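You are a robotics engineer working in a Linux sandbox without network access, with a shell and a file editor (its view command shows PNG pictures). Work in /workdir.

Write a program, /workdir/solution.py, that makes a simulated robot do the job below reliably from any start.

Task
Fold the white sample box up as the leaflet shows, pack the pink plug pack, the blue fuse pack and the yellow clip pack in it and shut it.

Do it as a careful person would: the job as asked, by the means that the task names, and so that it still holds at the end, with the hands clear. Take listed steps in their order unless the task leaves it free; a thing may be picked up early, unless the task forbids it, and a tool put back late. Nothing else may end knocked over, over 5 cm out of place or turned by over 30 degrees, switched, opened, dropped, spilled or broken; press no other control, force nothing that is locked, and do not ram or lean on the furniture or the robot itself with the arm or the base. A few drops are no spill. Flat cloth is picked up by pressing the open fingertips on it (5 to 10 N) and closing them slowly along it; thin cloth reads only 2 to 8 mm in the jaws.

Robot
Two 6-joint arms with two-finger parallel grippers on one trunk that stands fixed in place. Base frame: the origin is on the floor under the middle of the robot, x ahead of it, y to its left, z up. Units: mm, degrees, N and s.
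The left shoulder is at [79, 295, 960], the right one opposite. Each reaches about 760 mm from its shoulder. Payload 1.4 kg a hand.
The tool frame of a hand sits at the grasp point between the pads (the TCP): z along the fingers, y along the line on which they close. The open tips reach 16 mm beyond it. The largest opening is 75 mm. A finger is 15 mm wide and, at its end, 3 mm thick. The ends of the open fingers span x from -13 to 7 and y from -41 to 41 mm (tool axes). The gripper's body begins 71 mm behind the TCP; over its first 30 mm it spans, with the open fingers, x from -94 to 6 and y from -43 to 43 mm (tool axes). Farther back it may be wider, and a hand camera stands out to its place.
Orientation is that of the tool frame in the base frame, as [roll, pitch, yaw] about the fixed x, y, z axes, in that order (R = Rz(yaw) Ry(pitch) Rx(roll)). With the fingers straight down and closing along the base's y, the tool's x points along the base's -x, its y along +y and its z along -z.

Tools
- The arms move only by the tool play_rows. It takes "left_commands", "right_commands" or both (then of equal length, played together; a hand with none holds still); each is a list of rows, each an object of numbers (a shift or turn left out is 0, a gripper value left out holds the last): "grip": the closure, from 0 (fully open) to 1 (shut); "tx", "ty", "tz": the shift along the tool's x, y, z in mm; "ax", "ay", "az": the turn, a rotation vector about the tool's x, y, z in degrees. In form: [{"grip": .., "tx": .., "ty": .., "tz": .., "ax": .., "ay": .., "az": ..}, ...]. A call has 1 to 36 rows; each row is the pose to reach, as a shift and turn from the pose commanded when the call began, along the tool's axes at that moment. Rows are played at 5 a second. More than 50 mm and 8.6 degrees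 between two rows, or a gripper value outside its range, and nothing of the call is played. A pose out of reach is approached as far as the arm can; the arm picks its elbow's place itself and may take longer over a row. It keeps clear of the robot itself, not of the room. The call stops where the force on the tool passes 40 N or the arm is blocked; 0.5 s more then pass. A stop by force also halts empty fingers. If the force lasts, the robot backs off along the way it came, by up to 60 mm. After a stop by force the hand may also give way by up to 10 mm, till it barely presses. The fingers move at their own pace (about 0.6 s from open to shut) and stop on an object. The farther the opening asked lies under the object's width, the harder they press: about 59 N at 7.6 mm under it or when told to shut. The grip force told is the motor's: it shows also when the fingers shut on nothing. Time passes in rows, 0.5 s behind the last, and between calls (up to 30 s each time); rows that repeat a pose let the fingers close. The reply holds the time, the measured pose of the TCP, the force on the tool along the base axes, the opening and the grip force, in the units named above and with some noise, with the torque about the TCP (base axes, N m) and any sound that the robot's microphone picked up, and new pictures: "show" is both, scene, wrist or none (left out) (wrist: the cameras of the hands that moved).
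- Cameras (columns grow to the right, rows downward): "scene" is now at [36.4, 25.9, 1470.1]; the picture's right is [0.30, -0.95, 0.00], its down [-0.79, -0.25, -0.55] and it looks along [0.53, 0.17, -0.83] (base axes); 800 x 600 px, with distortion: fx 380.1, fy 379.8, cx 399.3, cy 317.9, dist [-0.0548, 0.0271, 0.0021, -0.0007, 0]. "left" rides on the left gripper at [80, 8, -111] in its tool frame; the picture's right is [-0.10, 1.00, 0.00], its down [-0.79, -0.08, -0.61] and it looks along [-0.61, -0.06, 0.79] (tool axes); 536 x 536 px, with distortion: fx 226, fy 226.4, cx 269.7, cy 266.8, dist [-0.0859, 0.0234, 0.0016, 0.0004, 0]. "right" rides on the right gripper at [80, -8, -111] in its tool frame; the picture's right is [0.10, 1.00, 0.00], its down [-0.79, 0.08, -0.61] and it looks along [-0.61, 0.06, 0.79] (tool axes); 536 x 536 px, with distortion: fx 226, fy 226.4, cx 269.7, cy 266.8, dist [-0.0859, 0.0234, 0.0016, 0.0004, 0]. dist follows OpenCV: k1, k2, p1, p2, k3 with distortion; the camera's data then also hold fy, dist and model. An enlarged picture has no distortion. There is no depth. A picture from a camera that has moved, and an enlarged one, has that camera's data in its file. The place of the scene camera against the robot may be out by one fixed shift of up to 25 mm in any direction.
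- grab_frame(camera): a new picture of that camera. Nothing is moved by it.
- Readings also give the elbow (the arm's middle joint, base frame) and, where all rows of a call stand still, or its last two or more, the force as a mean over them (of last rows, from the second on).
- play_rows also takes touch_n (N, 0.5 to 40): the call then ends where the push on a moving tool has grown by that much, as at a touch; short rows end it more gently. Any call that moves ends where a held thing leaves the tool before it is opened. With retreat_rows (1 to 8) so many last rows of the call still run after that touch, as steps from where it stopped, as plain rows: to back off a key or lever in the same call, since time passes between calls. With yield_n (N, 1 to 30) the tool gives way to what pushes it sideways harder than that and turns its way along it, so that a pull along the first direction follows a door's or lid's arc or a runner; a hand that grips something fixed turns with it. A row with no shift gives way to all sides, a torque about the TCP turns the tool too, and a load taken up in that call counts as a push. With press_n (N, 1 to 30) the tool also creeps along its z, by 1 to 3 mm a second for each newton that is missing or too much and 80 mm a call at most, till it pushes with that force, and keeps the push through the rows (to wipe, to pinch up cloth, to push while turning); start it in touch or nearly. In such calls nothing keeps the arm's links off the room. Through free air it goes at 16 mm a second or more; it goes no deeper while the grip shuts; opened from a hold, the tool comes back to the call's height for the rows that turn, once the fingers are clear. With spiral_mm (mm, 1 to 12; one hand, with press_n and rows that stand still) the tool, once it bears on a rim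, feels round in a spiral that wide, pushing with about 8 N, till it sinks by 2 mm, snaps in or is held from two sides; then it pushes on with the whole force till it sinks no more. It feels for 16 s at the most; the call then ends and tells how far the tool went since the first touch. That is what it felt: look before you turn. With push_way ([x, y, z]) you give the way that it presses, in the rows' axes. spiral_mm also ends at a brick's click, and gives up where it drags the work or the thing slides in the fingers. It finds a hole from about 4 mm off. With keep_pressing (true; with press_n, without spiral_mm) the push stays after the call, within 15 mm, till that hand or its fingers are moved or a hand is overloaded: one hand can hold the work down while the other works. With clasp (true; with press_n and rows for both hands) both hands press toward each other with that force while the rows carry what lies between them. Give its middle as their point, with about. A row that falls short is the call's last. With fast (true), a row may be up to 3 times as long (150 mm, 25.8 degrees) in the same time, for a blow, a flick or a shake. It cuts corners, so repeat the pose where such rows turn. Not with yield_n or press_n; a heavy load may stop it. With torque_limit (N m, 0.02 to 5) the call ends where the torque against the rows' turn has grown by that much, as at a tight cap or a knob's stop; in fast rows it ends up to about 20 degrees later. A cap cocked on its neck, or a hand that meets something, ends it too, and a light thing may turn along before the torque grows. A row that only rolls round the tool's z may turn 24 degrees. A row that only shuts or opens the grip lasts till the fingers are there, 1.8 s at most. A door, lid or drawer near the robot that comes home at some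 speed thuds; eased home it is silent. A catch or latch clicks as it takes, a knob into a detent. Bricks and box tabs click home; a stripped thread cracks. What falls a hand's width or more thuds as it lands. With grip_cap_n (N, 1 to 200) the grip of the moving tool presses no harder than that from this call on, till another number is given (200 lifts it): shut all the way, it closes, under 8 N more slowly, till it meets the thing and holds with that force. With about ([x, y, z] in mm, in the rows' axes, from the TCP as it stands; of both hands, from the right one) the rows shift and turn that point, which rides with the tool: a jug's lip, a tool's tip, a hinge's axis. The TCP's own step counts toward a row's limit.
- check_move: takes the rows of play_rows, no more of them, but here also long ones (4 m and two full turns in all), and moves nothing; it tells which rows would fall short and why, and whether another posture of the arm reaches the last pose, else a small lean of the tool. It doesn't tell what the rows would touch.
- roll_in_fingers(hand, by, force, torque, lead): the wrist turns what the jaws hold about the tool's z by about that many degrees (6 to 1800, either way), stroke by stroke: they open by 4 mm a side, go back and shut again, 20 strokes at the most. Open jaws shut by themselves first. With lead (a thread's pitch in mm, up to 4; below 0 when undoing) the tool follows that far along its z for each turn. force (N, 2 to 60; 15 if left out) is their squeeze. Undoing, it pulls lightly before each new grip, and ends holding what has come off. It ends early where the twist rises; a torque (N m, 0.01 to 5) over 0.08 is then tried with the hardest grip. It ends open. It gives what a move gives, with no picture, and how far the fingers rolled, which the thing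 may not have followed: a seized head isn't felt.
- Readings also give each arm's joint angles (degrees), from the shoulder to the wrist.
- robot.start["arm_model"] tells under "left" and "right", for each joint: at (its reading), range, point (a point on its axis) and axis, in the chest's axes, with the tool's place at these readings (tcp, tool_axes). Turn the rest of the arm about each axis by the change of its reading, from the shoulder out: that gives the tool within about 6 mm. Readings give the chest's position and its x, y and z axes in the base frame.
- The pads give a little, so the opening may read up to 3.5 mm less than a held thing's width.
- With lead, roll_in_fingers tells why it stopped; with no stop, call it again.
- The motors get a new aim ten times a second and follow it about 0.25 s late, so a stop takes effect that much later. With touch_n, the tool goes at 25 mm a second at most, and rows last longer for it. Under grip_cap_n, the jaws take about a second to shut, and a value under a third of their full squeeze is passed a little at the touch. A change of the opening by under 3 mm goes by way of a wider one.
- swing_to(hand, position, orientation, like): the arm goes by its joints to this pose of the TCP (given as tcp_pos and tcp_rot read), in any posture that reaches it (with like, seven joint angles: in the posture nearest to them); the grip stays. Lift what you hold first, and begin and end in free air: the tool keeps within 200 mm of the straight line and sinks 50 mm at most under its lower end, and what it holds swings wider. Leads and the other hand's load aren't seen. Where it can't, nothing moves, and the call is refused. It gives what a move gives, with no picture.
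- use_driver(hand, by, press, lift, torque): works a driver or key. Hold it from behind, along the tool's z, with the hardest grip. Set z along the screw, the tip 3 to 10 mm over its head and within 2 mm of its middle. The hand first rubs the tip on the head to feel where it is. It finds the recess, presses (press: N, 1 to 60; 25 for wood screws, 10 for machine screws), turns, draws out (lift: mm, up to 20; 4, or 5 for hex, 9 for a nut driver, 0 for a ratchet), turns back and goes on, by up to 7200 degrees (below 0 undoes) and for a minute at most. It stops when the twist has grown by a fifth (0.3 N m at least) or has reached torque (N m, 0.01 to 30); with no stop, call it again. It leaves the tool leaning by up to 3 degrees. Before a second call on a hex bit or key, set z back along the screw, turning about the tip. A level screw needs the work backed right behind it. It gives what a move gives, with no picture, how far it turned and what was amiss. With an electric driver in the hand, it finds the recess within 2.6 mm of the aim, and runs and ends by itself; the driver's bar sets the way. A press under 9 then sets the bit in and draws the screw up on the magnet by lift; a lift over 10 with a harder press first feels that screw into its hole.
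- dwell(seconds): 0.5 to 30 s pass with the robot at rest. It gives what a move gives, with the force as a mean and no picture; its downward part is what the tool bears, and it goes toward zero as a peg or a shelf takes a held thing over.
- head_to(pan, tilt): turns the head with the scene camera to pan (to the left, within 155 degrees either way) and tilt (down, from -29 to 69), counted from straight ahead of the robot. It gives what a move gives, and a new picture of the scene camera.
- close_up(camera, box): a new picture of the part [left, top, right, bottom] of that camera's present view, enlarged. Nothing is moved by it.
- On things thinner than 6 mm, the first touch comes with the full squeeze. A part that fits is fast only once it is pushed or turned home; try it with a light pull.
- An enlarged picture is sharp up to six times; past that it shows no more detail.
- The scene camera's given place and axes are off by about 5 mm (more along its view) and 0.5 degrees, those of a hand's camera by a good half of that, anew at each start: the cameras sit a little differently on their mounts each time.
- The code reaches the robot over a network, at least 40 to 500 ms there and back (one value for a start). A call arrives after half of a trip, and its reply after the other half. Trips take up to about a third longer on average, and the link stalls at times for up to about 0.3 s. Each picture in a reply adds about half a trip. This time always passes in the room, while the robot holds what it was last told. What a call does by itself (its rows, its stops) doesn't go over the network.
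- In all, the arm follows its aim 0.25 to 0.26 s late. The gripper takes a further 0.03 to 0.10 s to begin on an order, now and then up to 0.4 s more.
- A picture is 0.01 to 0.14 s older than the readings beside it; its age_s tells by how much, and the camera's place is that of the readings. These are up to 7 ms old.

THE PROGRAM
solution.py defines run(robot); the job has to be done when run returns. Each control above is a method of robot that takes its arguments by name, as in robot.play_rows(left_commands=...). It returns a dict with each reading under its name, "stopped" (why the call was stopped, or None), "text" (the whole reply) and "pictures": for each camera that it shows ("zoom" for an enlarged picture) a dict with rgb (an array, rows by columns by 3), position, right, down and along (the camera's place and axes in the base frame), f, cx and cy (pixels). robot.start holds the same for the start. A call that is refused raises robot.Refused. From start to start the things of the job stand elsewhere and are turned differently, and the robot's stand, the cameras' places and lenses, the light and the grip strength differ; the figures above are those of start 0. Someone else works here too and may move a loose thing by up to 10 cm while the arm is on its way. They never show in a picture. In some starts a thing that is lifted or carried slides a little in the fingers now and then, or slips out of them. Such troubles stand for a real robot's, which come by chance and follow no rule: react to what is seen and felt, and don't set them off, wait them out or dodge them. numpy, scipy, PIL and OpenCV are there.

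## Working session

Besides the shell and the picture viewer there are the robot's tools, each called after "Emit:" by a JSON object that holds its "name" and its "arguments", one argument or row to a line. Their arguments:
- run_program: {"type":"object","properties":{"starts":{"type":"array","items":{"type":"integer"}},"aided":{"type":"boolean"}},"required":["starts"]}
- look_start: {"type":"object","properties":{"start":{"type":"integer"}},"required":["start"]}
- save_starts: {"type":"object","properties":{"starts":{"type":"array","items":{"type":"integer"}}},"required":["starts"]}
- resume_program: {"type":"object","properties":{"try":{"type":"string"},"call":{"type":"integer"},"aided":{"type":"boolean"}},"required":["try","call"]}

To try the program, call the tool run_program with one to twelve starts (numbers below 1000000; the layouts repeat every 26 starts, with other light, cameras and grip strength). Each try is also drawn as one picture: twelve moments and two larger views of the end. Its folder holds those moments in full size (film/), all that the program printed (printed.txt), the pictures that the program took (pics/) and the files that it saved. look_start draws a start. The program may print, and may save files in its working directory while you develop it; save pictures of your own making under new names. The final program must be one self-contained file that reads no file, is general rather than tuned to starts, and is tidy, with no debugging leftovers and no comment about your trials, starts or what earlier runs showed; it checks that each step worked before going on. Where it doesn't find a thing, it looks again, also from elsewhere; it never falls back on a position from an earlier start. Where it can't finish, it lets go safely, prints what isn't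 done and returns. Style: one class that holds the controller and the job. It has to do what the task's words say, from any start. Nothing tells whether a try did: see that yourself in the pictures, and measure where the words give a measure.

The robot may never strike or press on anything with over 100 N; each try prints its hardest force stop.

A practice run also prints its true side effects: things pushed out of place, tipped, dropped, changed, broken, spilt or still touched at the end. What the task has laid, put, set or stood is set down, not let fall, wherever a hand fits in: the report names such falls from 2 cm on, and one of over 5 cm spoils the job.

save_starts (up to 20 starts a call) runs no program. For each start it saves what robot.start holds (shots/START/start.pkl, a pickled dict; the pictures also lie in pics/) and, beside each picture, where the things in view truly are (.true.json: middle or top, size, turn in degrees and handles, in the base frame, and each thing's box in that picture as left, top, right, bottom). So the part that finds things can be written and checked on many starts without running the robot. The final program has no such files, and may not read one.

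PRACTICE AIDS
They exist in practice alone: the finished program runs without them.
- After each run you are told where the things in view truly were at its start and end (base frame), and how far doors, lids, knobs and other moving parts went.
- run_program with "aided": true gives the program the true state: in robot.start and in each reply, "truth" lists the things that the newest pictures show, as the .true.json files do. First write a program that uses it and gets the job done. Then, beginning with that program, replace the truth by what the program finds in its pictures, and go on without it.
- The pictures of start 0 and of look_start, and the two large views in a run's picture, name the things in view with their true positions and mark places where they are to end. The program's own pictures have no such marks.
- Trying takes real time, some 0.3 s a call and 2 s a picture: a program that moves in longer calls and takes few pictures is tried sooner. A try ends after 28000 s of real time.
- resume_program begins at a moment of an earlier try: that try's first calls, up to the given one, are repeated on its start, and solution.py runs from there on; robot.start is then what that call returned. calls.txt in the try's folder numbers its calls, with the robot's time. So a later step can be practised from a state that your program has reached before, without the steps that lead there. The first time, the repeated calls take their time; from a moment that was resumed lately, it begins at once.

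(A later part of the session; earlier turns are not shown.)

```bash
cd /workdir && cat src/15_room.py src/25_look.py
```

```text
    # ---------------------------------------------------------------- keeping clear

    @staticmethod
    def finger_balls(opening):
        """Balls (x, y, z, radius in the tool frame) that fill the two fingers."""
        balls = []
        for back in (1.4, 5, 10, 16, 23, 31, 40, 50, 61, 74):
            radius = np.interp(back, (0, 28, 55, 75), (1.35, 3.3, 8.5, 12))
            edge = np.interp(back, (0, 61, 72), (-6, -66, -92))
            for x in np.linspace(7 - radius, edge + radius, 3 + int(back / 14)):
                balls += [(x, s * (opening / 2 + radius), 16 - back, radius) for s in (-1, 1)]
        return np.array(balls)

    def bulk(self, hand, tools, opening):
        """Centres and radii of balls that fill a hand and its forearm, for tool poses in the box frame."""
        balls = [(x, y, -86, 17) for x in (-79, -56, -32, -9) for y in (-28, 0, 28)]
        balls += [(-44, 0, -115, 31), (-44, 0, -140, 31), (-44, 0, -166, 36), (88, 9 if hand == "left" else -9, -122, 20)]
        balls = np.vstack([self.finger_balls(opening), balls, [(x, 0, -128, 11) for x in range(-5, 70, 17)]])
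        centres = moved_by(tools, balls[:, :3])
        q = np.radians(self.inverse(hand, inv(self.arm_base[hand]) @ self.box @ tools))[..., None, :]
        upper, fore, wrist = q[..., 1], q[..., 1] + q[..., 2] - np.radians(ELBOW_BEND), q[..., 1:4].sum(-1)
        along, down, out, radii = np.array([(1, 1, 45, 36), (1, 0.5, 35, 32), (1, 0, 0, 42), (0.8, 0, 0, 40),
                                            (0.6, 0, 0, 40), (0.4, 0, 0, 40)]).T
        reach = (SHOULDER_OUT + UPPER_ARM * np.sin(upper) + along * FOREARM * np.sin(fore)
                 + down * WRIST_LINK * np.sin(wrist) - out * np.cos(wrist))
        up = (UPPER_ARM * np.cos(upper) + along * FOREARM * np.cos(fore)
              + down * WRIST_LINK * np.cos(wrist) + out * np.sin(wrist))
        arm = self.shoulder[hand] + np.stack([reach * np.cos(q[..., 0]), reach * np.sin(q[..., 0]), up], -1)
        return np.concatenate([centres, apply(inv(self.box) @ self.arm_base[hand], arm)], -2), np.r_[balls[:, 3], radii]

    @staticmethod
    def gap(one, other):
        """The least distance between two sets of balls; the first may hold many poses."""
        (a, ra), (b, rb) = one, other
        squares = (a ** 2).sum(-1)[..., None] + (b ** 2).sum(-1) - 2 * a @ b.T
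        return (np.sqrt(np.maximum(squares, 0)) - rb - ra[:, None]).min((-1, -2))

    def panel_pose(self, name, angles=None):
        """What takes a panel from the flat blank to its place in the box frame."""
        parent, point, axis, _ = PANELS[name]
        if parent is None:
            return pose()
        crease = pose([*point, CARD / 2], turn("z", np.degrees(np.arctan2(axis[1], axis[0]))))
        angle = {**self.angle, **(angles or {})}[name]
        return self.panel_pose(parent, angles) @ crease @ pose(rotation=turn("x", angle)) @ inv(crease)

    def box_points(self):
        """Points along the edges of all panels, in the box frame."""
        return np.vstack([apply(self.panel_pose(n), self.rim_points(tuple(p[3]), 8.0)[0]) for n, p in PANELS.items()])

    def pack_gap(self, points, but=None):
        """How far points of the box frame are from the nearest pack."""
        gaps = [norm(np.maximum(abs(apply(inv(place) @ self.box, points)) - size / 2, 0), axis=-1)
                for name, (place, size) in self.packs.items() if name != but]
        return np.min(gaps + [np.full(points.shape[:-1], np.inf)], 0)

    def card_gap(self, bulk, names=PANELS, angles=None):
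        """The least distance from a hand's balls to some panels."""
        gaps = []
        for name in names:
            local = apply(inv(self.panel_pose(name, angles)), bulk[0])
            gaps.append(np.hypot(np.maximum(outside(PANELS[name][3], local), 0), local[..., 2] - CARD / 2) - CARD / 2 - bulk[1])
        return np.min(gaps, (0, -1))

    def world_gap(self, bulk):
        """The least distance from a hand's balls to the robot's trunk and to what stands around the box."""
        centres, radii = apply(self.box, bulk[0]), bulk[1]
        base = apply(self.table, centres)
        trunk = np.hypot(np.maximum(base[..., 0] - TRUNK_FRONT, 0), np.maximum(base[..., 2] - TRUNK_TOP, 0))
        clutter = np.interp(norm(centres[..., :2], axis=-1), (150, 160, 290, 300), (0, 20, 20, 65))
        above = np.where(radii > 10, centres[..., 2] - clutter, np.inf)
        behind = 150 + 0.3 * centres[..., 2] - centres[..., 0]
        return (np.min([trunk, above, behind], 0) - radii).min(-1)

    def other_gap(self, hand, bulk):
        """The least distance from a hand's balls to the other hand, as it stands and as it is aimed."""
        hand = other(hand)
        return np.min([self.gap(bulk, self.bulk(hand, inv(self.box) @ tool, self.opening[hand]))
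                       for tool in (self.where(hand), self.aim(hand))], 0)

    def reach_room(self, hand, tools):
        """How much room the joints have at poses in the box frame, weighed like a distance."""
        joints = self.joints_for(hand, self.box @ tools)
        rooms, bend = 3 * np.minimum(joints - JOINT_LOW, JOINT_HIGH - joints), np.radians(joints[..., 2] - ELBOW_BEND)
        rooms[..., 2] = (UPPER_ARM + FOREARM) / 8 * bend * abs(bend) - 10
        return rooms.min(-1)

    def travel(self, hand, goal, opening, within=2.5):
        """Go up, over the box and the other hand, and down to a pose in the box frame."""
        if self.holder == hand:
            self.let_up(hand)
        if hand in self.unsure or norm((self.aim(hand) - self.where(hand))[:3, 3]) > 12:
            self.regain(hand)
        start, frame = inv(self.box) @ self.aim(hand), inv(self.box) @ self.arm_base[hand]
        parked = self.inverse(hand, PARKED[hand]) + self.joint_error[hand]
        ways, height = [], max(self.box_points()[:, 2].max(), 20) + 55
        for detour in (0.0, 0.3, 0.6, 1.0):
            ends = [pose([0, 0, max(0, height - p[2, 3])]) @ p for p in (start, goal)]
            a, b = self.within_range(self.inverse(hand, inv(frame) @ ends), 2)
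            t = np.linspace(0, 1, 2 + int((abs(a - b).max() + detour * abs(a - parked).max()) / 14))[:, None]
            way = frame @ self.forward(hand, a + (b - a) * t + 4 * t * (1 - t) * detour * (parked - (a + b) / 2))
            bulk = self.bulk(hand, way, max(opening, self.opening[hand]))
            gaps = np.min([self.world_gap(bulk), self.other_gap(hand, bulk) - 10, self.card_gap(bulk)], 0)
            ways.append((min(gaps.min(), gaps[0] - 2, gaps[-1] - 2, 15), -detour, list(way)))
        way = max(ways, key=lambda w: w[:2])[2] + [goal]
        self.push(hand, way, 40.0, [self.opening[hand]] + [opening] * (len(way) - 1))
        self.settle(hand, within)

    def park(self, hand):
        if norm(self.command[hand][:3, 3] - PARKED[hand][:3, 3]) > 30:
            self.travel(hand, inv(self.box) @ self.true_pose(hand, PARKED[hand]), self.opening[hand], np.inf)

    def clear_hands(self):
        """Let go of whatever is gripped and park both hands, the holding one last."""
        for hand in sorted(HANDS, key=lambda h: h == self.holder):
            width = self.reading[hand + "_gripper_width"]
            if width > self.opening[hand] + 2:
                self.move(hand, [], opening=min(width + 16, FULL_OPENING), rest=3)
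            self.park(hand)

    # ---------------------------------------------------------------- seeing the box as it is folded

    @staticmethod
    @cache
    def slab(name):
        """The planes that bound a panel, and which of them are white: all but the cut edges."""
        planes = np.insert(borders(PANELS[name][3]), 2, 0, 1)
        creases = [(*p[1], 0, 1) for n, p in PANELS.items() if name in (n, p[0])]
        white = abs(planes @ np.transpose(creases)).min(1) < 0.1
        return np.vstack([planes, (0, 0, 1, -CARD), (0, 0, -1, 0)]), np.r_[white, True, True]

    def shade(self, eye, points, frames):
        """What the rays from an eye through some points meet first: cut edge, background, steep or level face."""
        rays, nearest, shades = points - eye, np.full(len(points), np.inf), np.full(len(points), BACKGROUND)
        for name, frame in frames.items():
            planes, white = self.slab(name)
            planes = planes @ inv(frame)
            rate = planes[:, :3] @ rays.T + 1e-9
            far = -(planes @ [*eye, 1])[:, None] / rate
            enter = np.where(rate < 0, far, -np.inf)
            hit = enter.max(0) < np.minimum(np.where(rate > 0, far, np.inf).min(0), nearest)
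            kinds = np.where(white, np.where(planes[:, 2] > 0.75, LEVEL, STEEP), CUT)
            nearest[hit], shades[hit] = enter.max(0)[hit], kinds[enter[:, hit].argmax(0)]
        return shades

    def box_edges(self, view, span, angles=None, names=PANELS):
        """Pairs of points in the box frame, some pixels to the light and to the dark side of the edges in view."""
        picture, camera = view
        eye, pairs = apply(inv(self.box), camera[:3, 3]), []
        frames = {n: self.panel_pose(n, angles) for n in PANELS}
        for name, height in product(names, (0, CARD)):
            points, normals = self.rim_points(tuple(PANELS[name][3]), 2.5 + span / 2)
            points, along = apply(frames[name], points + [0, 0, height]), np.cross([0, 0, 1], normals) @ frames[name][:3, :3].T
            across = unit(np.cross(along, points - eye)) * norm(points - eye, axis=1)[:, None] * span / picture["f"]
            pairs.append(np.stack([points + across, points - across], 1))
        pairs = np.vstack(pairs)
        pixels = self.project(picture, camera, apply(self.box, pairs[:, 0]))
        seen = ((pixels > 0) & (pixels < picture["rgb"].shape[1::-1])).all(1) & ~self.behind_own_hand(picture, pixels)
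        pairs = pairs[seen]
        close = 0.52 * pairs + 0.48 * pairs[:, ::-1]
        steps = self.shade(eye, np.reshape([pairs, close], (-1, 3)), frames).reshape(2, -1, 2) @ [1, -1]
        return np.vstack([pairs[steps.min(0) > 1], pairs[steps.max(0) < -1, ::-1]])

    @staticmethod
    def balanced(picture):
        """A picture's colours, with the white card at 1."""
        rgb = np.asarray(picture["rgb"], np.float32)
        return rgb / rgb[rgb.min(2) >= np.percentile(rgb.min(2), 94)].mean(0)

    def agreement(self, view, span, pairs):
        """From -1 to 1, how clearly a picture is light at the first and dark at the second point of each pair."""
        picture, camera = view
        if span not in picture:
            colours = self.balanced(picture)
            grey = np.maximum(1.8 * colours.min(2) - 0.8 * colours.max(2), 0)
            picture[span] = np.log(cv2.GaussianBlur(grey, (0, 0), 0.2 + span / 3) + 0.3)
        levels = self.sample(picture[span], self.project(picture, inv(self.box) @ camera, pairs))
        return np.tanh((levels[..., 0] - levels[..., 1]) / 0.4)

    def fit_box(self, view, reach, names=PANELS):
        """The shift of the box on the table, within some reach, that suits a picture best, and how well it suits."""
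        best, step = np.zeros(3), 6.0
        for span in (8, 4, 2, 1.5, 1.5):
            pairs = self.box_edges(view, span, names=names)[::1 + int(reach / 40)]
            if len(pairs) < 10:
                return pose(), 0.0
            places = step * np.arange(-int(reach / step), int(reach / step) + 1)
            tries = best + [[(x, y, a) for x, y in product(places, places)] for a in places[abs(places) < 100]]
            shifts = pose(tries * [1, 1, 0], turn("z", 0.4 * tries[..., 2]))
            scores = np.array([self.agreement(view, span, moved_by(s[:, None], pairs)).mean(1) for s in shifts])
            k = np.unravel_index((scores - 0.015 * np.log1p(norm(tries, axis=-1))).argmax(), scores.shape)
            best, reach, step = tries[k], step, step / 2.2
        return shifts[k], scores[k]

    def fit_angle(self, view, name, low, high):
        """Set a panel to the angle between two that suits a picture best."""
        for span, step in ((2.5, 3.0), (1.5, 0.75)):
            angles = np.arange(low, high + 0.1, step)
            scores = [(self.agreement(view, span, self.box_edges(view, span, {name: a})) - 0.25).sum() for a in angles]
            self.angle[name] = angles[np.argmax(scores - 0.02 * abs(angles - self.angle[name]))]
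            low, high = self.angle[name] - 3, self.angle[name] + 3

    @staticmethod
    def rides_on(name, panels):
        return name is not None and (name in panels or BoxJob.rides_on(PANELS[name][0], panels))

    def read_box(self, view, panels):
        """Find the box in a picture, and how far some panels are folded; False if it isn't there."""
        steady = [n for n in PANELS if not self.rides_on(n, panels)]
        for reach in (24, 132):
            shift, score = self.fit_box(view, reach, steady)
            if score > 0.5:
                break
        else:
            return False
        self.box = self.box @ shift
        for name in panels:
            self.fit_angle(view, name, -6, 126)
        self.box = self.box @ self.fit_box(view, 6)[0]
        for name in panels:
            self.fit_angle(view, name, self.angle[name] - 6, self.angle[name] + 6)
        return True

    def look(self, *panels):
        """Park the hands, and see where the box is and how far some of its panels are folded."""
        self.clear_hands()
        for margin in (15, 130):
            around = [apply(self.box, self.box_points()) + (x, y, 0) for x in (-margin, margin) for y in (-margin, margin)]
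            if self.read_box(self.enlarge(np.vstack(around)), panels):
                return
        raise Stuck("the box was lost from sight")

    def approach(self, hand, goal, opening):
        """Travel to a pose at the box, and make sure that nobody has moved the box meanwhile."""
        self.travel(hand, goal, opening)
        shift, score = self.fit_box(self.hand_view(hand), 6)
        if score < 0.55 or apart(goal, shift @ goal) > 7:
            before = self.box
            self.look()
            if apart(before, self.box) > 3:
                raise Astray("the box has moved")
            self.travel(hand, goal, opening)

    def repeat(self, act, panels, done, tries, failure):
        """Act and look at some panels till a step is done."""
        for _ in range(tries):
            if done():
                return
            try:
                act()
            except (Astray, self.robot.Refused) as why:
                print("Trying again:", why)
            self.look(*panels)
        if failure and not done():
            raise Stuck(failure)
```

```bash
cd /workdir && cat src/30_hold.py src/35_shift.py src/40_fold.py src/45_ears.py
```

```text
    # ---------------------------------------------------------------- holding the box down

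    @staticmethod
    def merged(*bulks):
        """One set of balls out of several, each of which may hold many poses."""
        return (np.vstack([c.reshape(-1, 3) for c, _ in bulks]),
                np.concatenate([np.broadcast_to(r, c.shape[:-1]).ravel() for c, r in bulks]))

    def raised(self, angles=None):
        """The panels that do not lie flat."""
        return [n for n in PANELS if self.panel_pose(n, angles)[2, 2] < 0.99]

    def plan_hold(self, hand, spots, force, work, stages):
        """The best pose in which shut fingers press on one of some spots, and how much room it has.

        It keeps clear of the balls that the working hand sweeps, and of the panels at each of some stages.
        """
        spot, way, lean, spin = (a.ravel() for a in np.meshgrid(
            range(len(spots)), np.arange(0, 360, 15), np.arange(10, 59, 8), np.arange(0, 360, 30)))
        rotations = turn("z", way) @ turn("y", lean) @ turn("z", spin) @ DOWN
        corners = np.c_[np.clip(-40 * rotations[:, 2, :2], (-6, -2.7), (7, 2.7)), np.full(len(spot), TIP)]
        tools = placed(np.array([[*s, CARD] for s in spots])[spot], rotations, corners)
        aims = self.pushing(hand, tools, [0, 0, -force])
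        room = np.minimum(self.reach_room(hand, tools), self.reach_room(hand, aims) + 12)
        cost = 0.12 * lean + 1.0 * spot
        best = (-np.inf, -np.inf, None)
        for k in np.argsort(cost - np.minimum(room, 25)):
            if min(room[k], 25) - cost[k] <= best[0]:
                break
            bulk = self.bulk(hand, tools[k], 0)
            least = min(25, room[k], self.world_gap(bulk) + 5, self.gap(bulk, work) - 3)
            if least - cost[k] > best[0]:
                least = min(least, self.gap(self.bulk(hand, aims[k], 0), work),
                            *(self.card_gap(bulk, self.raised(s), s) + 15 for s in stages if self.raised(s)))
            if least - cost[k] > best[0]:
                best = (least - cost[k], least, tools[k])
        return best[1:]

    def hold_for(self, strokes, spots, force, stages):
        """Choose one of some strokes, and press the box down with the other hand, clear of it.

        A stroke is its merit, its hand, and that hand's poses, aims and openings.
        """
        best, tried = (-np.inf, None, None), []
        for stroke in strokes:
            merit, hand, tools, aims, openings = stroke[:5]
            if merit <= best[0] or len(tried) == 8:
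                break
            if any(h == hand and norm(to_step(inv(t) @ tools[0])[3:]) < 35 for h, t in tried):
                continue
            tried.append((hand, tools[0]))
            some = np.linspace(0, len(tools) - 1, 5).round().astype(int)
            work = self.merged(*[self.bulk(hand, np.array([tools[k], aims[k]]), openings[k]) for k in some])
            room, hold = self.plan_hold(other(hand), spots, force, work, stages)
            if room > 5 and merit + min(room - 18, 0) > best[0]:
                best = (merit + min(room - 18, 0), stroke[1:], hold)
        _, stroke, hold = best
        if stroke is None:
            raise Stuck("there is no room for both hands at the box")
        holder = other(stroke[0])
        self.approach(holder, pose([0, 0, 14]) @ hold, 0)
        self.move(holder, [pose([0, 0, -4]) @ hold, self.pushing(holder, hold, [0, 0, -force])], 10.0)
        self.holder = holder
        return stroke

    def let_up(self, hand):
        """Take the load off the holding hand and lift it a little."""
        tool, self.holder = inv(self.box) @ self.where(hand), None
        self.move(hand, [tool, pose([0, 0, 18]) @ tool], 14.0)

    # ---------------------------------------------------------------- bringing the box within reach

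    def ground_room(self, points):
        """How much room a fingertip has at points of the box frame: beside the packs, and where the table surely is."""
        on_table = 2 * (12 - outside(self.ground, apply(self.box, points)))
        return np.minimum(np.where(points[..., 2] > 0, np.inf, on_table), self.pack_gap(points) - 9)

    def step_room(self, step, shifts):
        """How much room the hands would have for a step after each of some shifts of the box."""
        if step in PINCHES:
            width, places = PINCHES[step]
            rows = [(-2, FULL_OPENING, 0, PINCH_PUSH, PINCH_PULL, 0), (26, 30, 0, PINCH_PUSH, PINCH_PULL, 0)]
            return np.max([self.pinch_room((hand, shifts @ self.crease_frame(step, along), flip, tilt), 70 - width, rows)[1].min(-1)
                           for hand, along, flip, tilt in product(HANDS, places[-2:], (1, -1), TILTS)], 0)
        strokes, spots = STRADDLES[step]
        rooms = [np.max([self.straddle_room((hand, shifts @ self.crease_frame(panel), flip, tilt), rows) - 0.2 * abs(tilt)
                         for tilt in range(-32, 33, 8)], 0) for (hand, panel, flip), rows in strokes]
        return np.min(rooms + [self.ground_room(moved_by(shifts, spots)).min(-1)], 0)

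    def free_room(self, shifts):
        """How much room the box itself would have, after each of some shifts and halfway there.

        It may hang over the table's edge toward the robot, but go no farther away than things were seen to lie.
        """
        shifts = np.stack([shifts, from_step(to_step(shifts) / 2)])
        edges = moved_by(shifts, self.box_points()[::2])
        within = 6 - outside(np.vstack([self.ground, self.ground - (300, 0, 0)]), apply(self.box, edges))
        before_trunk = apply(self.table @ self.box, edges)[..., 0] - TRUNK_FRONT
        borne = -25 - outside(self.ground, apply(self.box, moved_by(shifts, [(0, -30, 0), (0, 75, 0)])))
        return np.minimum(np.min([within, before_trunk, self.pack_gap(edges) - 4], (0, 1, 3)), borne.min((0, 2)))

    def best_shift(self, steps):
        """The least shift of the box that makes room for a step and, if it can, for those that follow."""
        x, y, yaw = (a.ravel() for a in np.meshgrid(np.arange(-90, 91, 10), np.arange(-120, 76, 15), np.arange(-48, 49, 6)))
        shifts, cost = pose(np.c_[x, y, 0 * x], turn("z", yaw)), 0.04 * np.hypot(x, y) + 0.1 * abs(yaw)
        free = self.free_room(shifts) >= min(0, self.free_room(pose()[None])[0])
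        first, *later = (self.step_room(step, shifts[free]) for step in steps)
        merit = np.minimum(first, 10) + 3 * np.minimum(first, 5) + 0.4 * sum(np.clip(room, -10, 8) for room in later)
        return shifts[free][(merit - cost[free]).argmax()]

    def take_side(self, side, shift):
        """Grip a side from above, so that the hand can go through a shift; the hand and its pose."""
        wall, sign, plans = self.panel_pose(side), np.sign(PANELS[side][1][0]), []
        for hand, y, flip, tilt in product(HANDS, (0, 20, -20), (1, -1), TILTS):
            grasp = placed(apply(wall, (101 * sign, y, CARD / 2)), turn("y", sign * (90 - self.angle[side]))
                           @ turn("x", tilt) @ turn("z", 90 * flip) @ DOWN, (0, 0, 8))
            ends = np.array([grasp @ pose([0, 0, -35]), grasp, shift @ grasp])
            room = min(self.reach_room(hand, ends).min(), self.world_gap(self.bulk(hand, ends, 30)).min(), 20)
            plans.append((room - 0.2 * abs(tilt) - 0.1 * abs(y) + 3 * (hand == "left"), hand, grasp))
        _, hand, grasp = max(plans, key=lambda p: p[0])
        self.approach(hand, grasp @ pose([0, 0, -35]), 34)
        self.push(hand, [grasp], 10.0)
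        self.push(hand, [], opening=0, rest=4, grip_cap_n=30)
        return hand, grasp

    def slide_box(self, shift):
        """Take the box by its near side and slide it over the table."""
        if apart(shift, pose()) > 1:
            hand, grasp = self.take_side("near side", shift)
            self.push(hand, [pose([0, 0, 2]) @ shift @ grasp], 6.0, rest=1)
            self.box = self.box @ shift
            self.settle(hand, 4)
            self.push(hand, [grasp] * 4 + [grasp @ pose([0, 0, -50])], 15.0, 34)

    def make_room(self, *steps):
        """Slide the box, if need be, to where the hands have room for the first of some steps."""
        self.repeat(lambda: self.slide_box(self.best_shift(steps)), ["near side"],
                    lambda: self.step_room(steps[0], pose()[None])[0] > 0, 3, None)

    # ---------------------------------------------------------------- folding a panel with one hand

    @staticmethod
    def crease_frame(panel, along=0.0):
        """A frame on the table under a panel's crease, with x toward its free edge."""
        _, point, axis, _ = PANELS[panel]
        return pose([*point, 0], turn("z", np.degrees(np.arctan2(axis[0], -axis[1])))) @ pose([0, along, 0])

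    def pinch_poses(self, way, inset, rows, most=MOST_GIVE):
        """Poses and aims of a hand whose inner fingertip stands on the card, inset from a crease.

        A row holds the inward roll, the opening, the tip's height over the card, the push down, the pull inward
        and the share of the push that the outer fingertip bears.
        """
        hand, crease, flip, tilt = way
        roll, opening, height, down, inward, share = np.array(rows, float).T
        upright, zero = turn("x", tilt) @ turn("z", 90 * flip) @ DOWN, 0 * roll
        inner = np.c_[zero + np.clip(-40 * upright[2, 0], -6, 7), flip * opening / 2, zero + TIP]
        lift = CARD + height + 2 * np.sin(np.radians(np.maximum(roll, 0)))
        tools = crease[..., None, :, :] @ placed(np.c_[zero - inset, zero, lift], turn("y", -roll) @ upright, inner)
        forces = np.c_[-inward, zero, -down] @ inv(crease[..., :3, :3])
        return tools, self.pushing(hand, tools, forces, inner - np.outer(share * flip * opening, [0, 1, 0]), most)

    def pinch_room(self, way, inset, rows):
        """The poses of a pinch, and how much room the arm has at each."""
        tools, aims = self.pinch_poses(way, inset, rows, PASSING_GIVE)
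        outer_tip = self.ground_room(moved_by(way[1], [(FULL_OPENING - inset + 2, 0, 0)]))
        return tools, np.minimum(np.minimum(self.reach_room(way[0], tools) - 3, self.reach_room(way[0], aims)), outer_tip)

    def pinch_strength(self, way, inset):
        """The share of a pinch's usual forces that the soft arm can bring up."""
        tools, aims = self.pinch_poses(way, inset, [(0, FULL_OPENING, 0, PINCH_PUSH, PINCH_PULL, 0)], np.inf)
        return min(1.0, 0.85 * PASSING_GIVE / norm((aims - tools)[0, :3, 3]))

    @staticmethod
    def pinched_angle(width, inset, roll, opening):
        """How far a panel is bent when the outer finger bears on it."""
        beyond = opening - inset * np.cos(np.radians(roll)) - CARD / 2
        if beyond > 0:
            return roll + np.degrees(np.arccos(min(beyond / width, 1)))
        return roll + 90 + np.degrees(np.arctan2(-beyond, inset * np.sin(np.radians(roll)) + CARD))

    def plan_pinch(self, panel, inset, openings):
        """How far a pinch can roll, and the hand, place, way round and tilt that suit it best."""
        rolls, ears_count = np.arange(-2, 31, 4), panel != "rim" and self.angle["far back ear"] > 45
        others = [n for n in self.raised() if (ears_count if "ear" in n else not self.rides_on(n, [panel]))]
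        rows = [(r, openings[int(r > 10)], 0, PINCH_PUSH, PINCH_PULL, 0) for r in rolls]
        best = (-np.inf, 0, None)
        for tilt, hand, (rank, along), flip in product(TILTS, HANDS, enumerate(PINCHES[panel][1]), (1, -1)):
            way = hand, self.crease_frame(panel, along), flip, tilt
            heading = (inv(self.box @ way[1]) @ self.where(hand))[1, 0]
            bonus = 3 * (hand == "left") - flip * heading - 0.7 * rank - 0.25 * abs(tilt - 22 * flip * (panel == "rim"))
            if 35 + bonus <= best[0]:
                continue
            tools, room = self.pinch_room(way, inset, rows)
            if room[0] > 0:
                bulk = self.bulk(hand, tools, openings[1])
                room = np.min([room, self.world_gap(bulk) - 3] + [self.card_gap(bulk, [n]) - 3 for n in others], 0)
            top = rolls[np.cumprod(room > 0) > 0].max(initial=-99)
            score = min(top, 30) + min(room[0], 20) / 4 + bonus + 20 * (self.pinch_strength(way, inset) - 1)
            if score > best[0]:
                best = (score, top, way)
        return best[1:]

    def pinch(self, panel, goal, seconds):
        """Stand one fingertip beside a crease, take the panel's edge with the other, and roll and close the hand."""
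        width, bent = PINCHES[panel][0], max(self.bent(panel), 0)
        rise = np.sin(np.radians(bent))
        edge = width * np.cos(np.radians(bent)) + CARD / 2 * rise
        inset = min(FULL_OPENING - 5 - edge, 35 if panel == "rim" else width + 6)
        span, wide, push = inset + edge, FULL_OPENING, np.interp(bent, (20, 50), (PINCH_PUSH, 17))
        top, way = self.plan_pinch(panel, inset, (span, span - 10 - 40 * rise))
        if top < 14:
            raise Astray("the box's %s is out of reach" % panel)

        def opening_for(roll, angle):
            return max((w for w in range(4, 66) if self.pinched_angle(width, inset, roll, w) >= angle), default=4)

        def aims_for(rows, most=MOST_GIVE):
            return list(self.pinch_poses(way, inset, rows, most)[1])

        hand, shut = way[0], opening_for(top, goal)
        above, *landing = self.pinch_poses(way, inset - 4.5, [(-2.3, wide, z, 0, 0, 0) for z in (12 + width * rise, 4, 0, -4, -9)])[0]
        self.approach(hand, above, wide)
        self.push(hand, landing + aims_for([(-2.3, wide, 0, 0.8 * push, 2, 0.35)]), 12.0)

        # The front's end has two creases; the hand rolls back and forth so that the lower one takes the bend.
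        stages = [(top, 72)] * 3 + [(20, 76), (13, 82), (6, 90), (6, 97), (12, 130), (18, 140), (24, goal)]
        stages = [(min(roll, top), opening_for(min(roll, top), angle)) for roll, angle in stages * (panel == "rim")]
        first = stages[0][1] if stages else shut
        rolls, pull = np.linspace(3, top, 2 + int(top / 8)), np.interp(bent, (15, 30), (PINCH_PULL, 0.6 * PINCH_PULL))
        rows = [(-2.3, span, 0, push, pull * t, 0.45 - 0.3 * t) for t in (0.4, 0.6, 0.7, 0.8, 0.9, 1)]
        rows += [(r, max(span - r * (0.3 + 0.8 * rise), first), 0, push, np.interp(r, (10, 25), (pull, 4)), -0.1) for r in rolls]
        aims = aims_for(rows, np.r_[[MOST_GIVE] * 5, np.interp([0, *rolls], (10, 25), (PASSING_GIVE, 125))][:, None])
        openings = [first] * len(aims) + [max(w, shut) for _, w in stages]
        aims += aims_for([(r, w, 0, push, 3, 0) for r, w in stages + [(top, shut + 8)] * 6])
        grip = PINCH_GRIP * self.pinch_strength(way, inset)
        release = aims_for([(top, w, 0, down, 0, 0) for w, down in (((shut + wide) / 2, 16), (wide, 14), (wide, 12), (wide, 8), (wide, 0))])
        if stages or bent > 35:
            aims += aims_for([(top, shut, 0, 14, 3, 0)], 70)
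            self.push(hand, aims, 40.0, openings + [shut] * (len(aims) - len(openings)), grip_cap_n=grip)
            self.reading = self.robot.dwell(seconds=seconds)
            self.push(hand, release, 40.0, wide)
        else:
            aims += aims[-1:] * (MOST_ROWS - len(self.rows_for(hand, aims + release, 40.0, 0)[0]))
            self.push(hand, aims + release, 40.0, [shut] * len(aims) + [wide] * len(release), grip_cap_n=grip)
        self.push(hand, aims_for([(top - 8, wide, 15, 0, 0, 0), (0, wide, 65, 0, 0, 0)]))

    def bent(self, panel):
        return self.angle[panel] + (panel == "rim") * self.angle["inner"]

    def bend(self, panel, goal, seconds, enough, *later):
        """Bend a panel toward one angle, for some seconds, till it springs back no farther than to another."""
        def act():
            if panel != "near side":
                self.make_room(panel, *later)
            self.pinch(panel, goal, seconds)

        self.repeat(act, [panel], lambda: self.bent(panel) >= enough, 6, "the box's %s would not fold up" % panel)

    # ---------------------------------------------------------------- the ears

    def against(self, panel, angles, rotations, point, opening=0.0):
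        """Poses in which the fingers touch a panel's outer face with their tip by a point of it, and where they touch."""
        frame, balls = self.panel_pose(panel, angles), self.finger_balls(opening)
        local = placed([*point, 0], frame[:3, :3].T @ rotations, (0, 0, TIP))
        centres = moved_by(local, balls[:, :3])
        depths = centres[..., 2] + balls[:, 3] - 3 * np.maximum(outside(PANELS[panel][3], centres) - 2, 0)
        local[..., 2, 3] -= depths.max(-1)
        return frame @ local, np.take_along_axis(centres, depths.argmax(-1)[..., None, None], -2)[..., 0, :2]

    def ear_strokes(self, ear):
        """The ways in which either hand can sweep an ear inward, best first.

        The fingers have to bear low on the ear, or the side tips inward and the ear jams on the floor.
        """
        side, (x, y), _, _ = PANELS[ear]
        stages = [{ear: -14}, {ear: 0}] + [{ear: a, side: self.angle[side] + 7 * np.cos(np.radians(a))}
                                           for a in np.linspace(15, EAR_SWEEP, 8)]
        way, lean, spin = (a.ravel() for a in np.meshgrid(np.arange(0, 360, 20), np.arange(8, 57, 8), np.arange(0, 360, 20)))
        rotations = turn("z", way) @ turn("y", lean) @ turn("z", spin) @ DOWN
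        tools, touches = (np.stack(a, 1) for a in zip(*[
            self.against(ear, s, rotations, (np.sign(x) * np.interp(s[ear], (60, 120), (83, 86)), y + 34 * np.sign(y)))
            for s in stages]))
        tipping = ((abs(touches[:, 2:5, 0]) - 71.5) / abs(touches[:, 2:5, 1] - y)).max(1)
        forces = [self.panel_pose(ear, s)[:3, 2] * 1.7 * (s[ear] > 0) for s in stages]
        strokes = []
        for hand in HANDS:
            aims = self.pushing(hand, tools, forces)
            room = np.minimum(self.reach_room(hand, tools) - 3, self.reach_room(hand, aims)).min(1)
            for k in np.flatnonzero((room > 5) & (tipping < 0.5)):
                bulk = self.bulk(hand, tools[k, ::3], 0)
                gaps = [self.card_gap(bulk, [n]) + 10 for n in self.raised() if n != ear]
                least = min(room[k], 20, np.min(gaps + [self.world_gap(bulk)]), (bulk[0][..., 2] - bulk[1]).min() * 2.5)
                cost = 0.1 * lean[k] + 6 * ((hand == "left") != (y > 0)) + 30 * tipping[k]
                strokes.append((least - cost, hand, tools[k], aims[k], np.zeros(len(stages))))
        return sorted(strokes, key=lambda s: -s[0]), stages[3::2]

    def sweep_ear(self, ear):
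        """Sweep an ear far into the box, so that it stays across the box's end."""
        end, (strokes, stages) = np.sign(PANELS[ear][1][1]), self.ear_strokes(ear)
        hand, tools, aims, _ = self.hold_for(strokes, [(0, -end * y) for y in (40, 85, 130)], 12, stages)
        self.travel(hand, pose([0, 0, 45]) @ tools[0], 0)
        self.move(hand, aims, 12.0)
        self.reading = self.robot.dwell(seconds=8)
        self.move(hand, [*tools[:-7:-1], pose([0, 0, 60]) @ tools[-6]], 15.0)

    def fold_ear(self, ear):
        self.repeat(lambda: self.sweep_ear(ear), [PANELS[ear][0], ear], lambda: self.angle[ear] >= 76, 4,
                    "the box's %s would not fold in" % ear)

    def right_side(self, side):
        """Press a side upright that has sagged while its ears were folded."""
        self.repeat(lambda: self.pinch(side, 99, 1), [side], lambda: self.angle[side] >= 75, 2, None)
```

```bash
cd /workdir && cat src/50_front.py src/90_dev.py exp/f1.py build.py dry.py
```

```text
    # ---------------------------------------------------------------- working across a crease

    def straddling(self, way, rows):
        """Poses and aims of a hand that closes across a crease.

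        A row holds the place of the inner fingertip (outward, up), the inward roll, the opening, and the push
        (inward, down).
        """
        hand, crease, flip, tilt = way
        out, up, roll, opening, inward, down = np.array([row[:6] for row in rows], float).T
        upright, zero = turn("x", tilt) @ turn("z", 90 * flip) @ DOWN, 0 * roll
        inner = np.c_[zero + np.clip(-40 * upright[2, 0], -6, 7), flip * opening / 2, zero + TIP]
        tools = crease[..., None, :, :] @ placed(np.c_[out, zero, up], turn("y", -roll) @ upright, inner)
        return tools, self.pushing(hand, tools, np.c_[-inward, zero, -down] @ inv(crease[..., :3, :3]), inner)

    def straddle_room(self, way, rows):
        tools, aims = self.straddling(way, rows)
        return np.minimum(self.reach_room(way[0], tools) - 3, self.reach_room(way[0], aims)).min(-1)

    def straddle_way(self, stroke):
        """The hand, crease and way round of a stroke, with the tilt that suits it best."""
        (hand, panel, flip), rows = stroke

        def merit(way):
            bulk = self.bulk(hand, self.straddling(way, rows)[0], 30)
            return min(self.straddle_room(way, rows), self.world_gap(bulk).min() + 10, 15) - 0.25 * abs(way[3] - 8 * flip)

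        return max(((hand, self.crease_frame(panel), flip, tilt) for tilt in range(-32, 33, 4)), key=merit)

    def follow(self, way, rows, **options):
        """Go through rows under light loads, and make up for what the soft arm falls short by.

        Each row also tells how near the hand has to come, and how many seconds it stays.
        """
        hand, extra = way[0], np.zeros(3)
        for tool, aim, (_, _, _, opening, _, down, near, stay) in zip(*self.straddling(way, rows), rows):
            extra = extra * (near < LOOSELY or down > 0)
            for _ in range(4):
                if not self.move(hand, [pose(extra) @ aim], 12.0, opening, int(5 * stay), **options):
                    if "left the tool" in self.reading["stopped"]:
                        continue
                    raise Astray("the %s hand was stopped" % hand)
                miss = apply(tool, (0, 0, TIP)) - self.tip(hand)
                extra = np.clip(extra + np.clip(0.6 * miss, -5, 5), -16, 16)
                if norm(miss) < near:
                    break

    # ---------------------------------------------------------------- the front wall

    def roll_front(self):
        """Lift the front wall by its bent end, and roll that over the ears and down into the box."""
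        way = self.straddle_way(STRADDLES["front"][0][0])
        out, _, up = apply(inv(way[1]) @ self.panel_pose("inner"), (0, -128, CARD / 2))
        rows = [(out - 13, up + 40, -10, 44, 0, 0, LOOSELY, 0), (out - 20, up + 3, -10, 44, 0, 0, 4, 0), (out - 2, up, -10, 0, 0, 0, LOOSELY, 1)]
        rows = (rows + LIFT_FRONT) * (self.angle["front"] < 22) + ROLL_OVER
        tools, aims = self.straddling(way, rows)
        self.hold_for([(0, way[0], tools, aims, [row[3] for row in rows])], [(0, 15), (0, 25), (0, 35)], 16, [{}])
        self.travel(way[0], tools[0], rows[0][3])
        self.angle.update({"front": 90, "rim": 75, "inner": 105})
        self.follow(way, rows[1:], grip_cap_n=28)

    def press_rim(self):
        """Press the rolled front wall down, so that its tabs click into their slots."""
        way = self.straddle_way(STRADDLES["front"][0][0])
        self.approach(way[0], self.straddling(way, PRESS_RIM)[0][0], 0)
        self.follow(way, PRESS_RIM)

import pickle, base64, time
np.set_printoptions(precision=1,suppress=True,linewidth=200)
TN={'':'floor','front wall':'front','wall top':'rim','inner wall':'inner','back wall':'back','lid':'lid','lid flap':'flap'}
for a,b in (('left','near'),('right','far')):
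    TN.update({a+' side':b+' side',a+' front ear':b+' front ear',a+' back ear':b+' back ear',a+' lid wing':b+' wing'})
def short(n): return ''.join(w[0] for w in n.split()).upper() if ' ' in n else n
class Spy:
    def __init__(s,r,n=0): s.r=r; s.n=n; s.start=r.start; s.Refused=r.Refused; s.truth={}; s.fresh={}; s.log=open('log.txt','w'); s.calls=[]
    def __getattr__(s,k):
        f=getattr(s.r,k)
        def g(**kw):
            s.n+=1
            r=f(**kw)
            for t in r.get('truth') or []:
                n=t['name']
                if n.startswith('white sample box') and n[17:] in TN: n=TN[n[17:]]
                s.truth[n]=t
            if r.get('truth'): s.fresh={TN.get(t['name'][17:]):t for t in r['truth'] if t['name'].startswith('white sample box')}
            odd=[l for l in r['text'].split('\n') if not l.startswith(('left_','right_','clock','chest','head')) and 'joints allow' not in l and 'stops so far' not in l and 'an f, cx' not in l]
            print(s.n,k,r.get('clock'),[ (np.array(r[h+'_wrist_force']).tolist(),r[h+'_gripper_width']) for h in HANDS if h+'_wrist_force' in r],odd,r.get('stopped') or '',file=s.log,flush=True)
            for c,p in (r.get('pictures') or {}).items(): p['call']=s.n
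            return r
        return g
class Dev(BoxJob):
    def __init__(s,robot,state=None):
        if state:
            s.unsure=set(); s.__dict__.update(pickle.loads(base64.b64decode(state))); s.robot=Spy(robot,s.ncall); s.reading=s.saved_reading
            if 'sag' not in s.__dict__:
                s.sag={'left':np.zeros(6),'right':np.array([0,1,-.1,-.38,.1,.16])}; s.aimed={}; s.lead={}
                for h in HANDS: s.commanded(h,s.command[h])
            s.scene['rgb']=np.zeros((600,800,3),np.uint8)
        else: super().__init__(Spy(robot))
    def state(s):
        d={k:v for k,v in s.__dict__.items() if k not in('robot','reading','verbose','check','shown') and not callable(v)}
        d['saved_reading']={k:v for k,v in s.reading.items() if k not in('pictures','truth')}; d['ncall']=s.robot.n
        d['scene']={k:v for k,v in s.scene.items() if k!='rgb'}
        return d
    def save(s,tag=''):
        s.reading=s.robot.dwell(seconds=0.5)
        s.keep(); s.say('saved',s.robot.n,tag)
    def move(s,*a,**k):
        r=super().move(*a,**k); s.keep()
        if s.verbose: s.trace(a[0])
        return r
    def say(s,*a): print('#',*a,file=s.robot.log,flush=True)
    def tr(s):
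        f=s.robot.fresh
        o=' '.join(f"{short(n)}={t['now']:.1f}" for n,t in f.items() if n and 'now' in t and abs(t['now'])>1.5)
        if 'floor' in f: t=f['floor']; o+=f" | box {t['centre']} {t['yaw']} tilt {t.get('tilt')}"
        return o
    def st(s,tag,h,pt=(0,0,16),cam=None):
        if cam: s.robot.grab_frame(camera=cam)
        B=inv(s.box)
        s.say(s.robot.n,tag,h,'aim',apply(B@s.aim(h),pt),'at',apply(B@s.where(h),pt),'F',s.force(h),'gap %.0f/%.0f'%tuple(s.gap(*[s.bulk(k,B@f(k),s.opening[k]) for k in HANDS]) for f in (s.where,s.aim)),s.tr() if cam else '')
    verbose=False; holder=None
    def trace(s,h):
        if DRY: return
        s.robot.grab_frame(camera=h); f=s.robot.fresh
        s.say(s.robot.n,h[0],'tip',s.tip(h),'F',s.force(h).round(),'w%.0f'%s.reading[h+'_gripper_width'],' '.join(f"{short(n)}={f[n]['now']:.0f}" for n in s.shown if n in f))
    shown=['front','rim','inner','near front ear','far front ear','near side','far side']
    def true_box(s):
        f=s.robot.fresh; ang={**s.angle,**{n:t['now'] for n,t in f.items() if n and 'now' in t}}
        names=[n for n in f if n and 'centre' in f[n] and 'wing' not in n and n!='inner']
        if len(names)<3: return None
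        mid=lambda n:(np.min(PANELS[n][3],0)+np.max(PANELS[n][3],0))/2
        a=np.array([apply(s.panel_pose(n,ang),[*mid(n),1.5]) for n in names])[:,:2]; b=np.array([f[n]['centre'] for n in names])[:,:2]
        za=(a-a.mean(0))@[1,1j]; zb=(b-b.mean(0))@[1,1j]; yaw=np.degrees(np.angle((zb*za.conj()).sum())); R=turn('z',yaw)
        return pose([*(b.mean(0)-R[:2,:2]@a.mean(0)),750],R)
    check=True; t0=time.time(); c0=time.process_time()
    def keep(s):
        with open('states.pkl','ab') as f: pickle.dump((s.robot.n,pickle.dumps(s.state())),f)
    def read_box(s,view,panels):
        if DRY:
            for n in panels: s.angle[n]=min(90,s.angle[n]+(45 if 'ear' not in n else 90))
            return True
        pickle.dump(dict(pic=view[0],cam=view[1],panels=panels,state=s.state(),truth=s.seen_truth),open(f'look_{s.robot.n:03d}.pkl','wb'))
        ok=super().read_box(view,panels); s.score=s.agreement(view,1.5,s.box_edges(view,1.5)).mean(); return ok
    seen_truth={}; score=0
    def look(s,*panels):
        s.seen_truth={}
        if s.check and not DRY and panels and s.robot.start.get('truth') is not None or s.check==2:
            for h in HANDS:
                if norm(s.command[h][:3,3]-PARKED[h][:3,3])>30 and h!=s.holder: s.robot.grab_frame(camera=h); s.seen_truth={n:t['now'] for n,t in s.robot.fresh.items() if n and 'now' in t}
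        super().look(*panels); T=s.seen_truth
        s.say(s.robot.n,'LOOK t%.0f/%.0f/%.0f'%(s.reading['clock'],time.time()-s.t0,time.process_time()-s.c0),'%.2f'%s.score,to_step(s.box)[[0,1,5]],' '.join(f'{short(n)}={a:.0f}'+(f'/{T[n]:.0f}' if n in T else '') for n,a in s.angle.items() if n in panels or abs(a-T.get(n,a))>4)); s.keep()
    def fit_box(s,view,reach,names=PANELS):
        if DRY: return pose(),1
        r=super().fit_box(view,reach,names)
        if view[0].get('on hand'): s.say(s.robot.n,'  glance %.2f'%r[1],to_step(r[0])[[0,1,5]])
        return r
    def fit_arm(s,h):
        r=super().fit_arm(h); n=len(s.sightings[h])
        if n>4: s.say(s.robot.n,'  cal',h,n,h in s.tip_rays,s.joint_error[h],'res',r[:6*n].reshape(-1,6).std(0),'sag',s.sag[h])
        return r
    def slide_box(s,shift): s.say('  slide',to_step(shift)[[0,1,5]]); super().slide_box(shift)
    def plan_pinch(s,*a):
        top,way=super().plan_pinch(*a); s.say('  pinch',a[0],top,way[0],way[1][:2,3],way[2:]); return top,way
    def snap(s,tag,c=(0,40,0),r=170):
        p,_=s.enlarge(apply(s.box,np.array(c)+np.array([[r*.7,0,0],[-r*.7,0,0],[0,r,0],[0,-r,0]])))
        cv2.imwrite(f'snap_{s.robot.n:03d}_{tag}.jpg',p['rgb'][...,::-1])
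def tool(p,yaw=0,lx=0,ly=0,pt=(0,0,16)):
    R=Rotation.from_rotvec([-ly,lx,0],degrees=True).as_matrix()@turn('z',yaw)@DOWN
    return pose(np.array(p)-R@pt,R)
def at(p,R,pt): return pose(np.array(p)-R@pt,R)
def watch(j,h,p,tag,r=50):
    v=j.lens[h]; cam=j.where(h)@j.mount[h]@from_step(j.mount_error[h])
    u=np.clip(j.project(v,cam,apply(j.box,p)),r,535-r)
    z=j.robot.close_up(camera=h,box=[int(a) for a in (*(u-r),*(u+r))])['pictures']['zoom']
    cv2.imwrite(f'w_{j.robot.n:03d}_{tag}.jpg',z['rgb'][::-1,::-1,::-1])
def lens(j):
    j.lens={h:{k:v for k,v in j.robot.grab_frame(camera=h)['pictures'][h].items() if k!='rgb'} for h in HANDS}
DRY=False
def run(robot):
    j=Dev(robot)
    for h in HANDS: j.swing(h,PARKED[h])
    if DRY:
        j.table=pose([458.36,42.52,750],turn('z',-4.73)); j.arm_base={h:inv(j.table) for h in HANDS}; j.scene_base=inv(j.table)
    else: j.find_blank()
    pic,cam=j.enlarge([(x,y,0) for x in (-170,200) for y in (-130,-360)]); pickle.dump((pic,cam,j.state()),open('packs.pkl','wb'))
    if not DRY:
        T={t['name']:t for t in robot.start['truth']}; T.update(j.robot.truth); f=T.get('floor') or T['white sample box']; B=pose([*f['centre'][:2],750],turn('z',f['yaw']))
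        j.packs={n:(inv(B)@pose(t['centre'],turn('z',t['yaw'])),np.array(t['size'])) for n,t in T.items() if n.endswith(' pack')}
        j.ground=np.vstack([j.ground]+[p[0][:3,3] for p in j.packs.values()])
        j.say(to_step(j.table)[[0,1,2,5]],[(n[:4],to_step(p[0])[[0,1,5]].round().tolist()) for n,p in j.packs.items()])
    for h in HANDS:
        if DRY: j.calibrate(h); j.look()
        else: j.repeat(lambda:j.calibrate(h),[],lambda:j.calibrated(h),3,'cal')
    j.bend('near side',142,12,74)
    j.bend('far side',142,12,74,'front','rim')
    j.make_room('front','rim')
    for e in ('far back ear','near back ear','far front ear','near front ear'): j.fold_ear(e)
    for s in ('far side','near side'): j.right_side(s)
    j.bend('rim',150,2,52,'front')
    f=j.follow
    def follow(*a,**k): j.verbose=True; f(*a,**k); j.verbose=False
    j.follow=follow
    j.roll_front(); j.look('near side','far side'); j.press_rim(); j.look('front')
import sys,glob,base64
parts=sorted(glob.glob('src/[0-8]*.py'))
src=''.join(open(p).read() for p in parts)
if len(sys.argv)>1:
    src+='\n'+open('src/90_dev.py').read()
    src+='\nSTATE=%r\n'%(base64.b64encode(open(sys.argv[2],'rb').read()).decode() if len(sys.argv)>2 else None)
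    src+=open(sys.argv[1]).read()
    src+='''
_run=run
def run(robot):
    try: _run(robot)
    except Stuck as e: print('STUCK',e)
'''
else: src=src.rstrip()+'\n\n\ndef run(robot):\n    BoxJob(robot).run()\n'
compile(src,'solution.py','exec')
open('solution.py','w').write(src)
open('core.py','w').write(''.join(open(p).read() for p in parts))
# dry run of the dev build against a mock robot: catches crashes and row limits
import os,sys,pickle,base64,numpy as np,time
sys.path.insert(0,'/workdir')
import solution as S
from solution import *
start=pickle.load(open('/workdir/shots/7/start.pkl','rb'))
os.makedirs('/tmp/dry',exist_ok=True); os.chdir('/tmp/dry')
class Mock:
    Refused=KeyError
    def __init__(s):
        s.start=start; st=pickle.loads(base64.b64decode(STATE)) if STATE else None
        s.r=dict(st['saved_reading'] if st else start); s.t=0
        s.cmd=dict(st['command']) if st else {h:pose(start[h+'_tcp_pos'],Rotation.from_euler('xyz',start[h+'_tcp_rot'],degrees=True).as_matrix()) for h in HANDS}
    def out(s,**k):
        for h in HANDS:
            s.r[h+'_tcp_pos']=s.cmd[h][:3,3].tolist(); s.r[h+'_tcp_rot']=Rotation.from_matrix(s.cmd[h][:3,:3]).as_euler('xyz',degrees=True).tolist()
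        tr=[dict(name='white sample box '+n,now=45.,centre=[458,42,751],yaw=-5) for n in TN]
        return dict(s.r,text='',stopped=None,truth=tr,clock=round(s.t,1),**k)
    def play_rows(s,**k):
        for h in HANDS:
            rows=k.get(h+'_commands')
            if not rows: continue
            assert 1<=len(rows)<=36; last=np.eye(4); s.t+=len(rows)/5+.7
            for r in rows:
                P=from_step([r[a] for a in ('tx','ty','tz','ax','ay','az')]); d=to_step(inv(last)@P); last=P
                assert norm(d[:3])<50 and norm(d[3:])<8.6 and 0<=r['grip']<=1,(d,r)
            s.cmd[h]=s.cmd[h]@last; s.r[h+'_gripper_width']=75*(1-r['grip'])
        return s.out()
    def swing_to(s,hand,position,orientation,**k):
        s.cmd[hand]=pose(position,Rotation.from_euler('xyz',orientation,degrees=True).as_matrix()); return s.out()
    def dwell(s,seconds): assert .5<=seconds<=30; s.t+=seconds; return s.out()
    def grab_frame(s,camera): return s.out(pictures={camera:dict(start['pictures'][camera])})
    def head_to(s,**k): return s.grab_frame('scene')
    def close_up(s,camera,box): return s.out(pictures={'zoom':dict(start['pictures'][camera])})
S.DRY=True
t=time.time(); S.run(Mock()); print('dry ok %.0fs'%(time.time()-t))
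if len(sys.argv)>1: os.system("grep '^#' log.txt | grep -E '%s' | cut -c1-170"%sys.argv[1])
```

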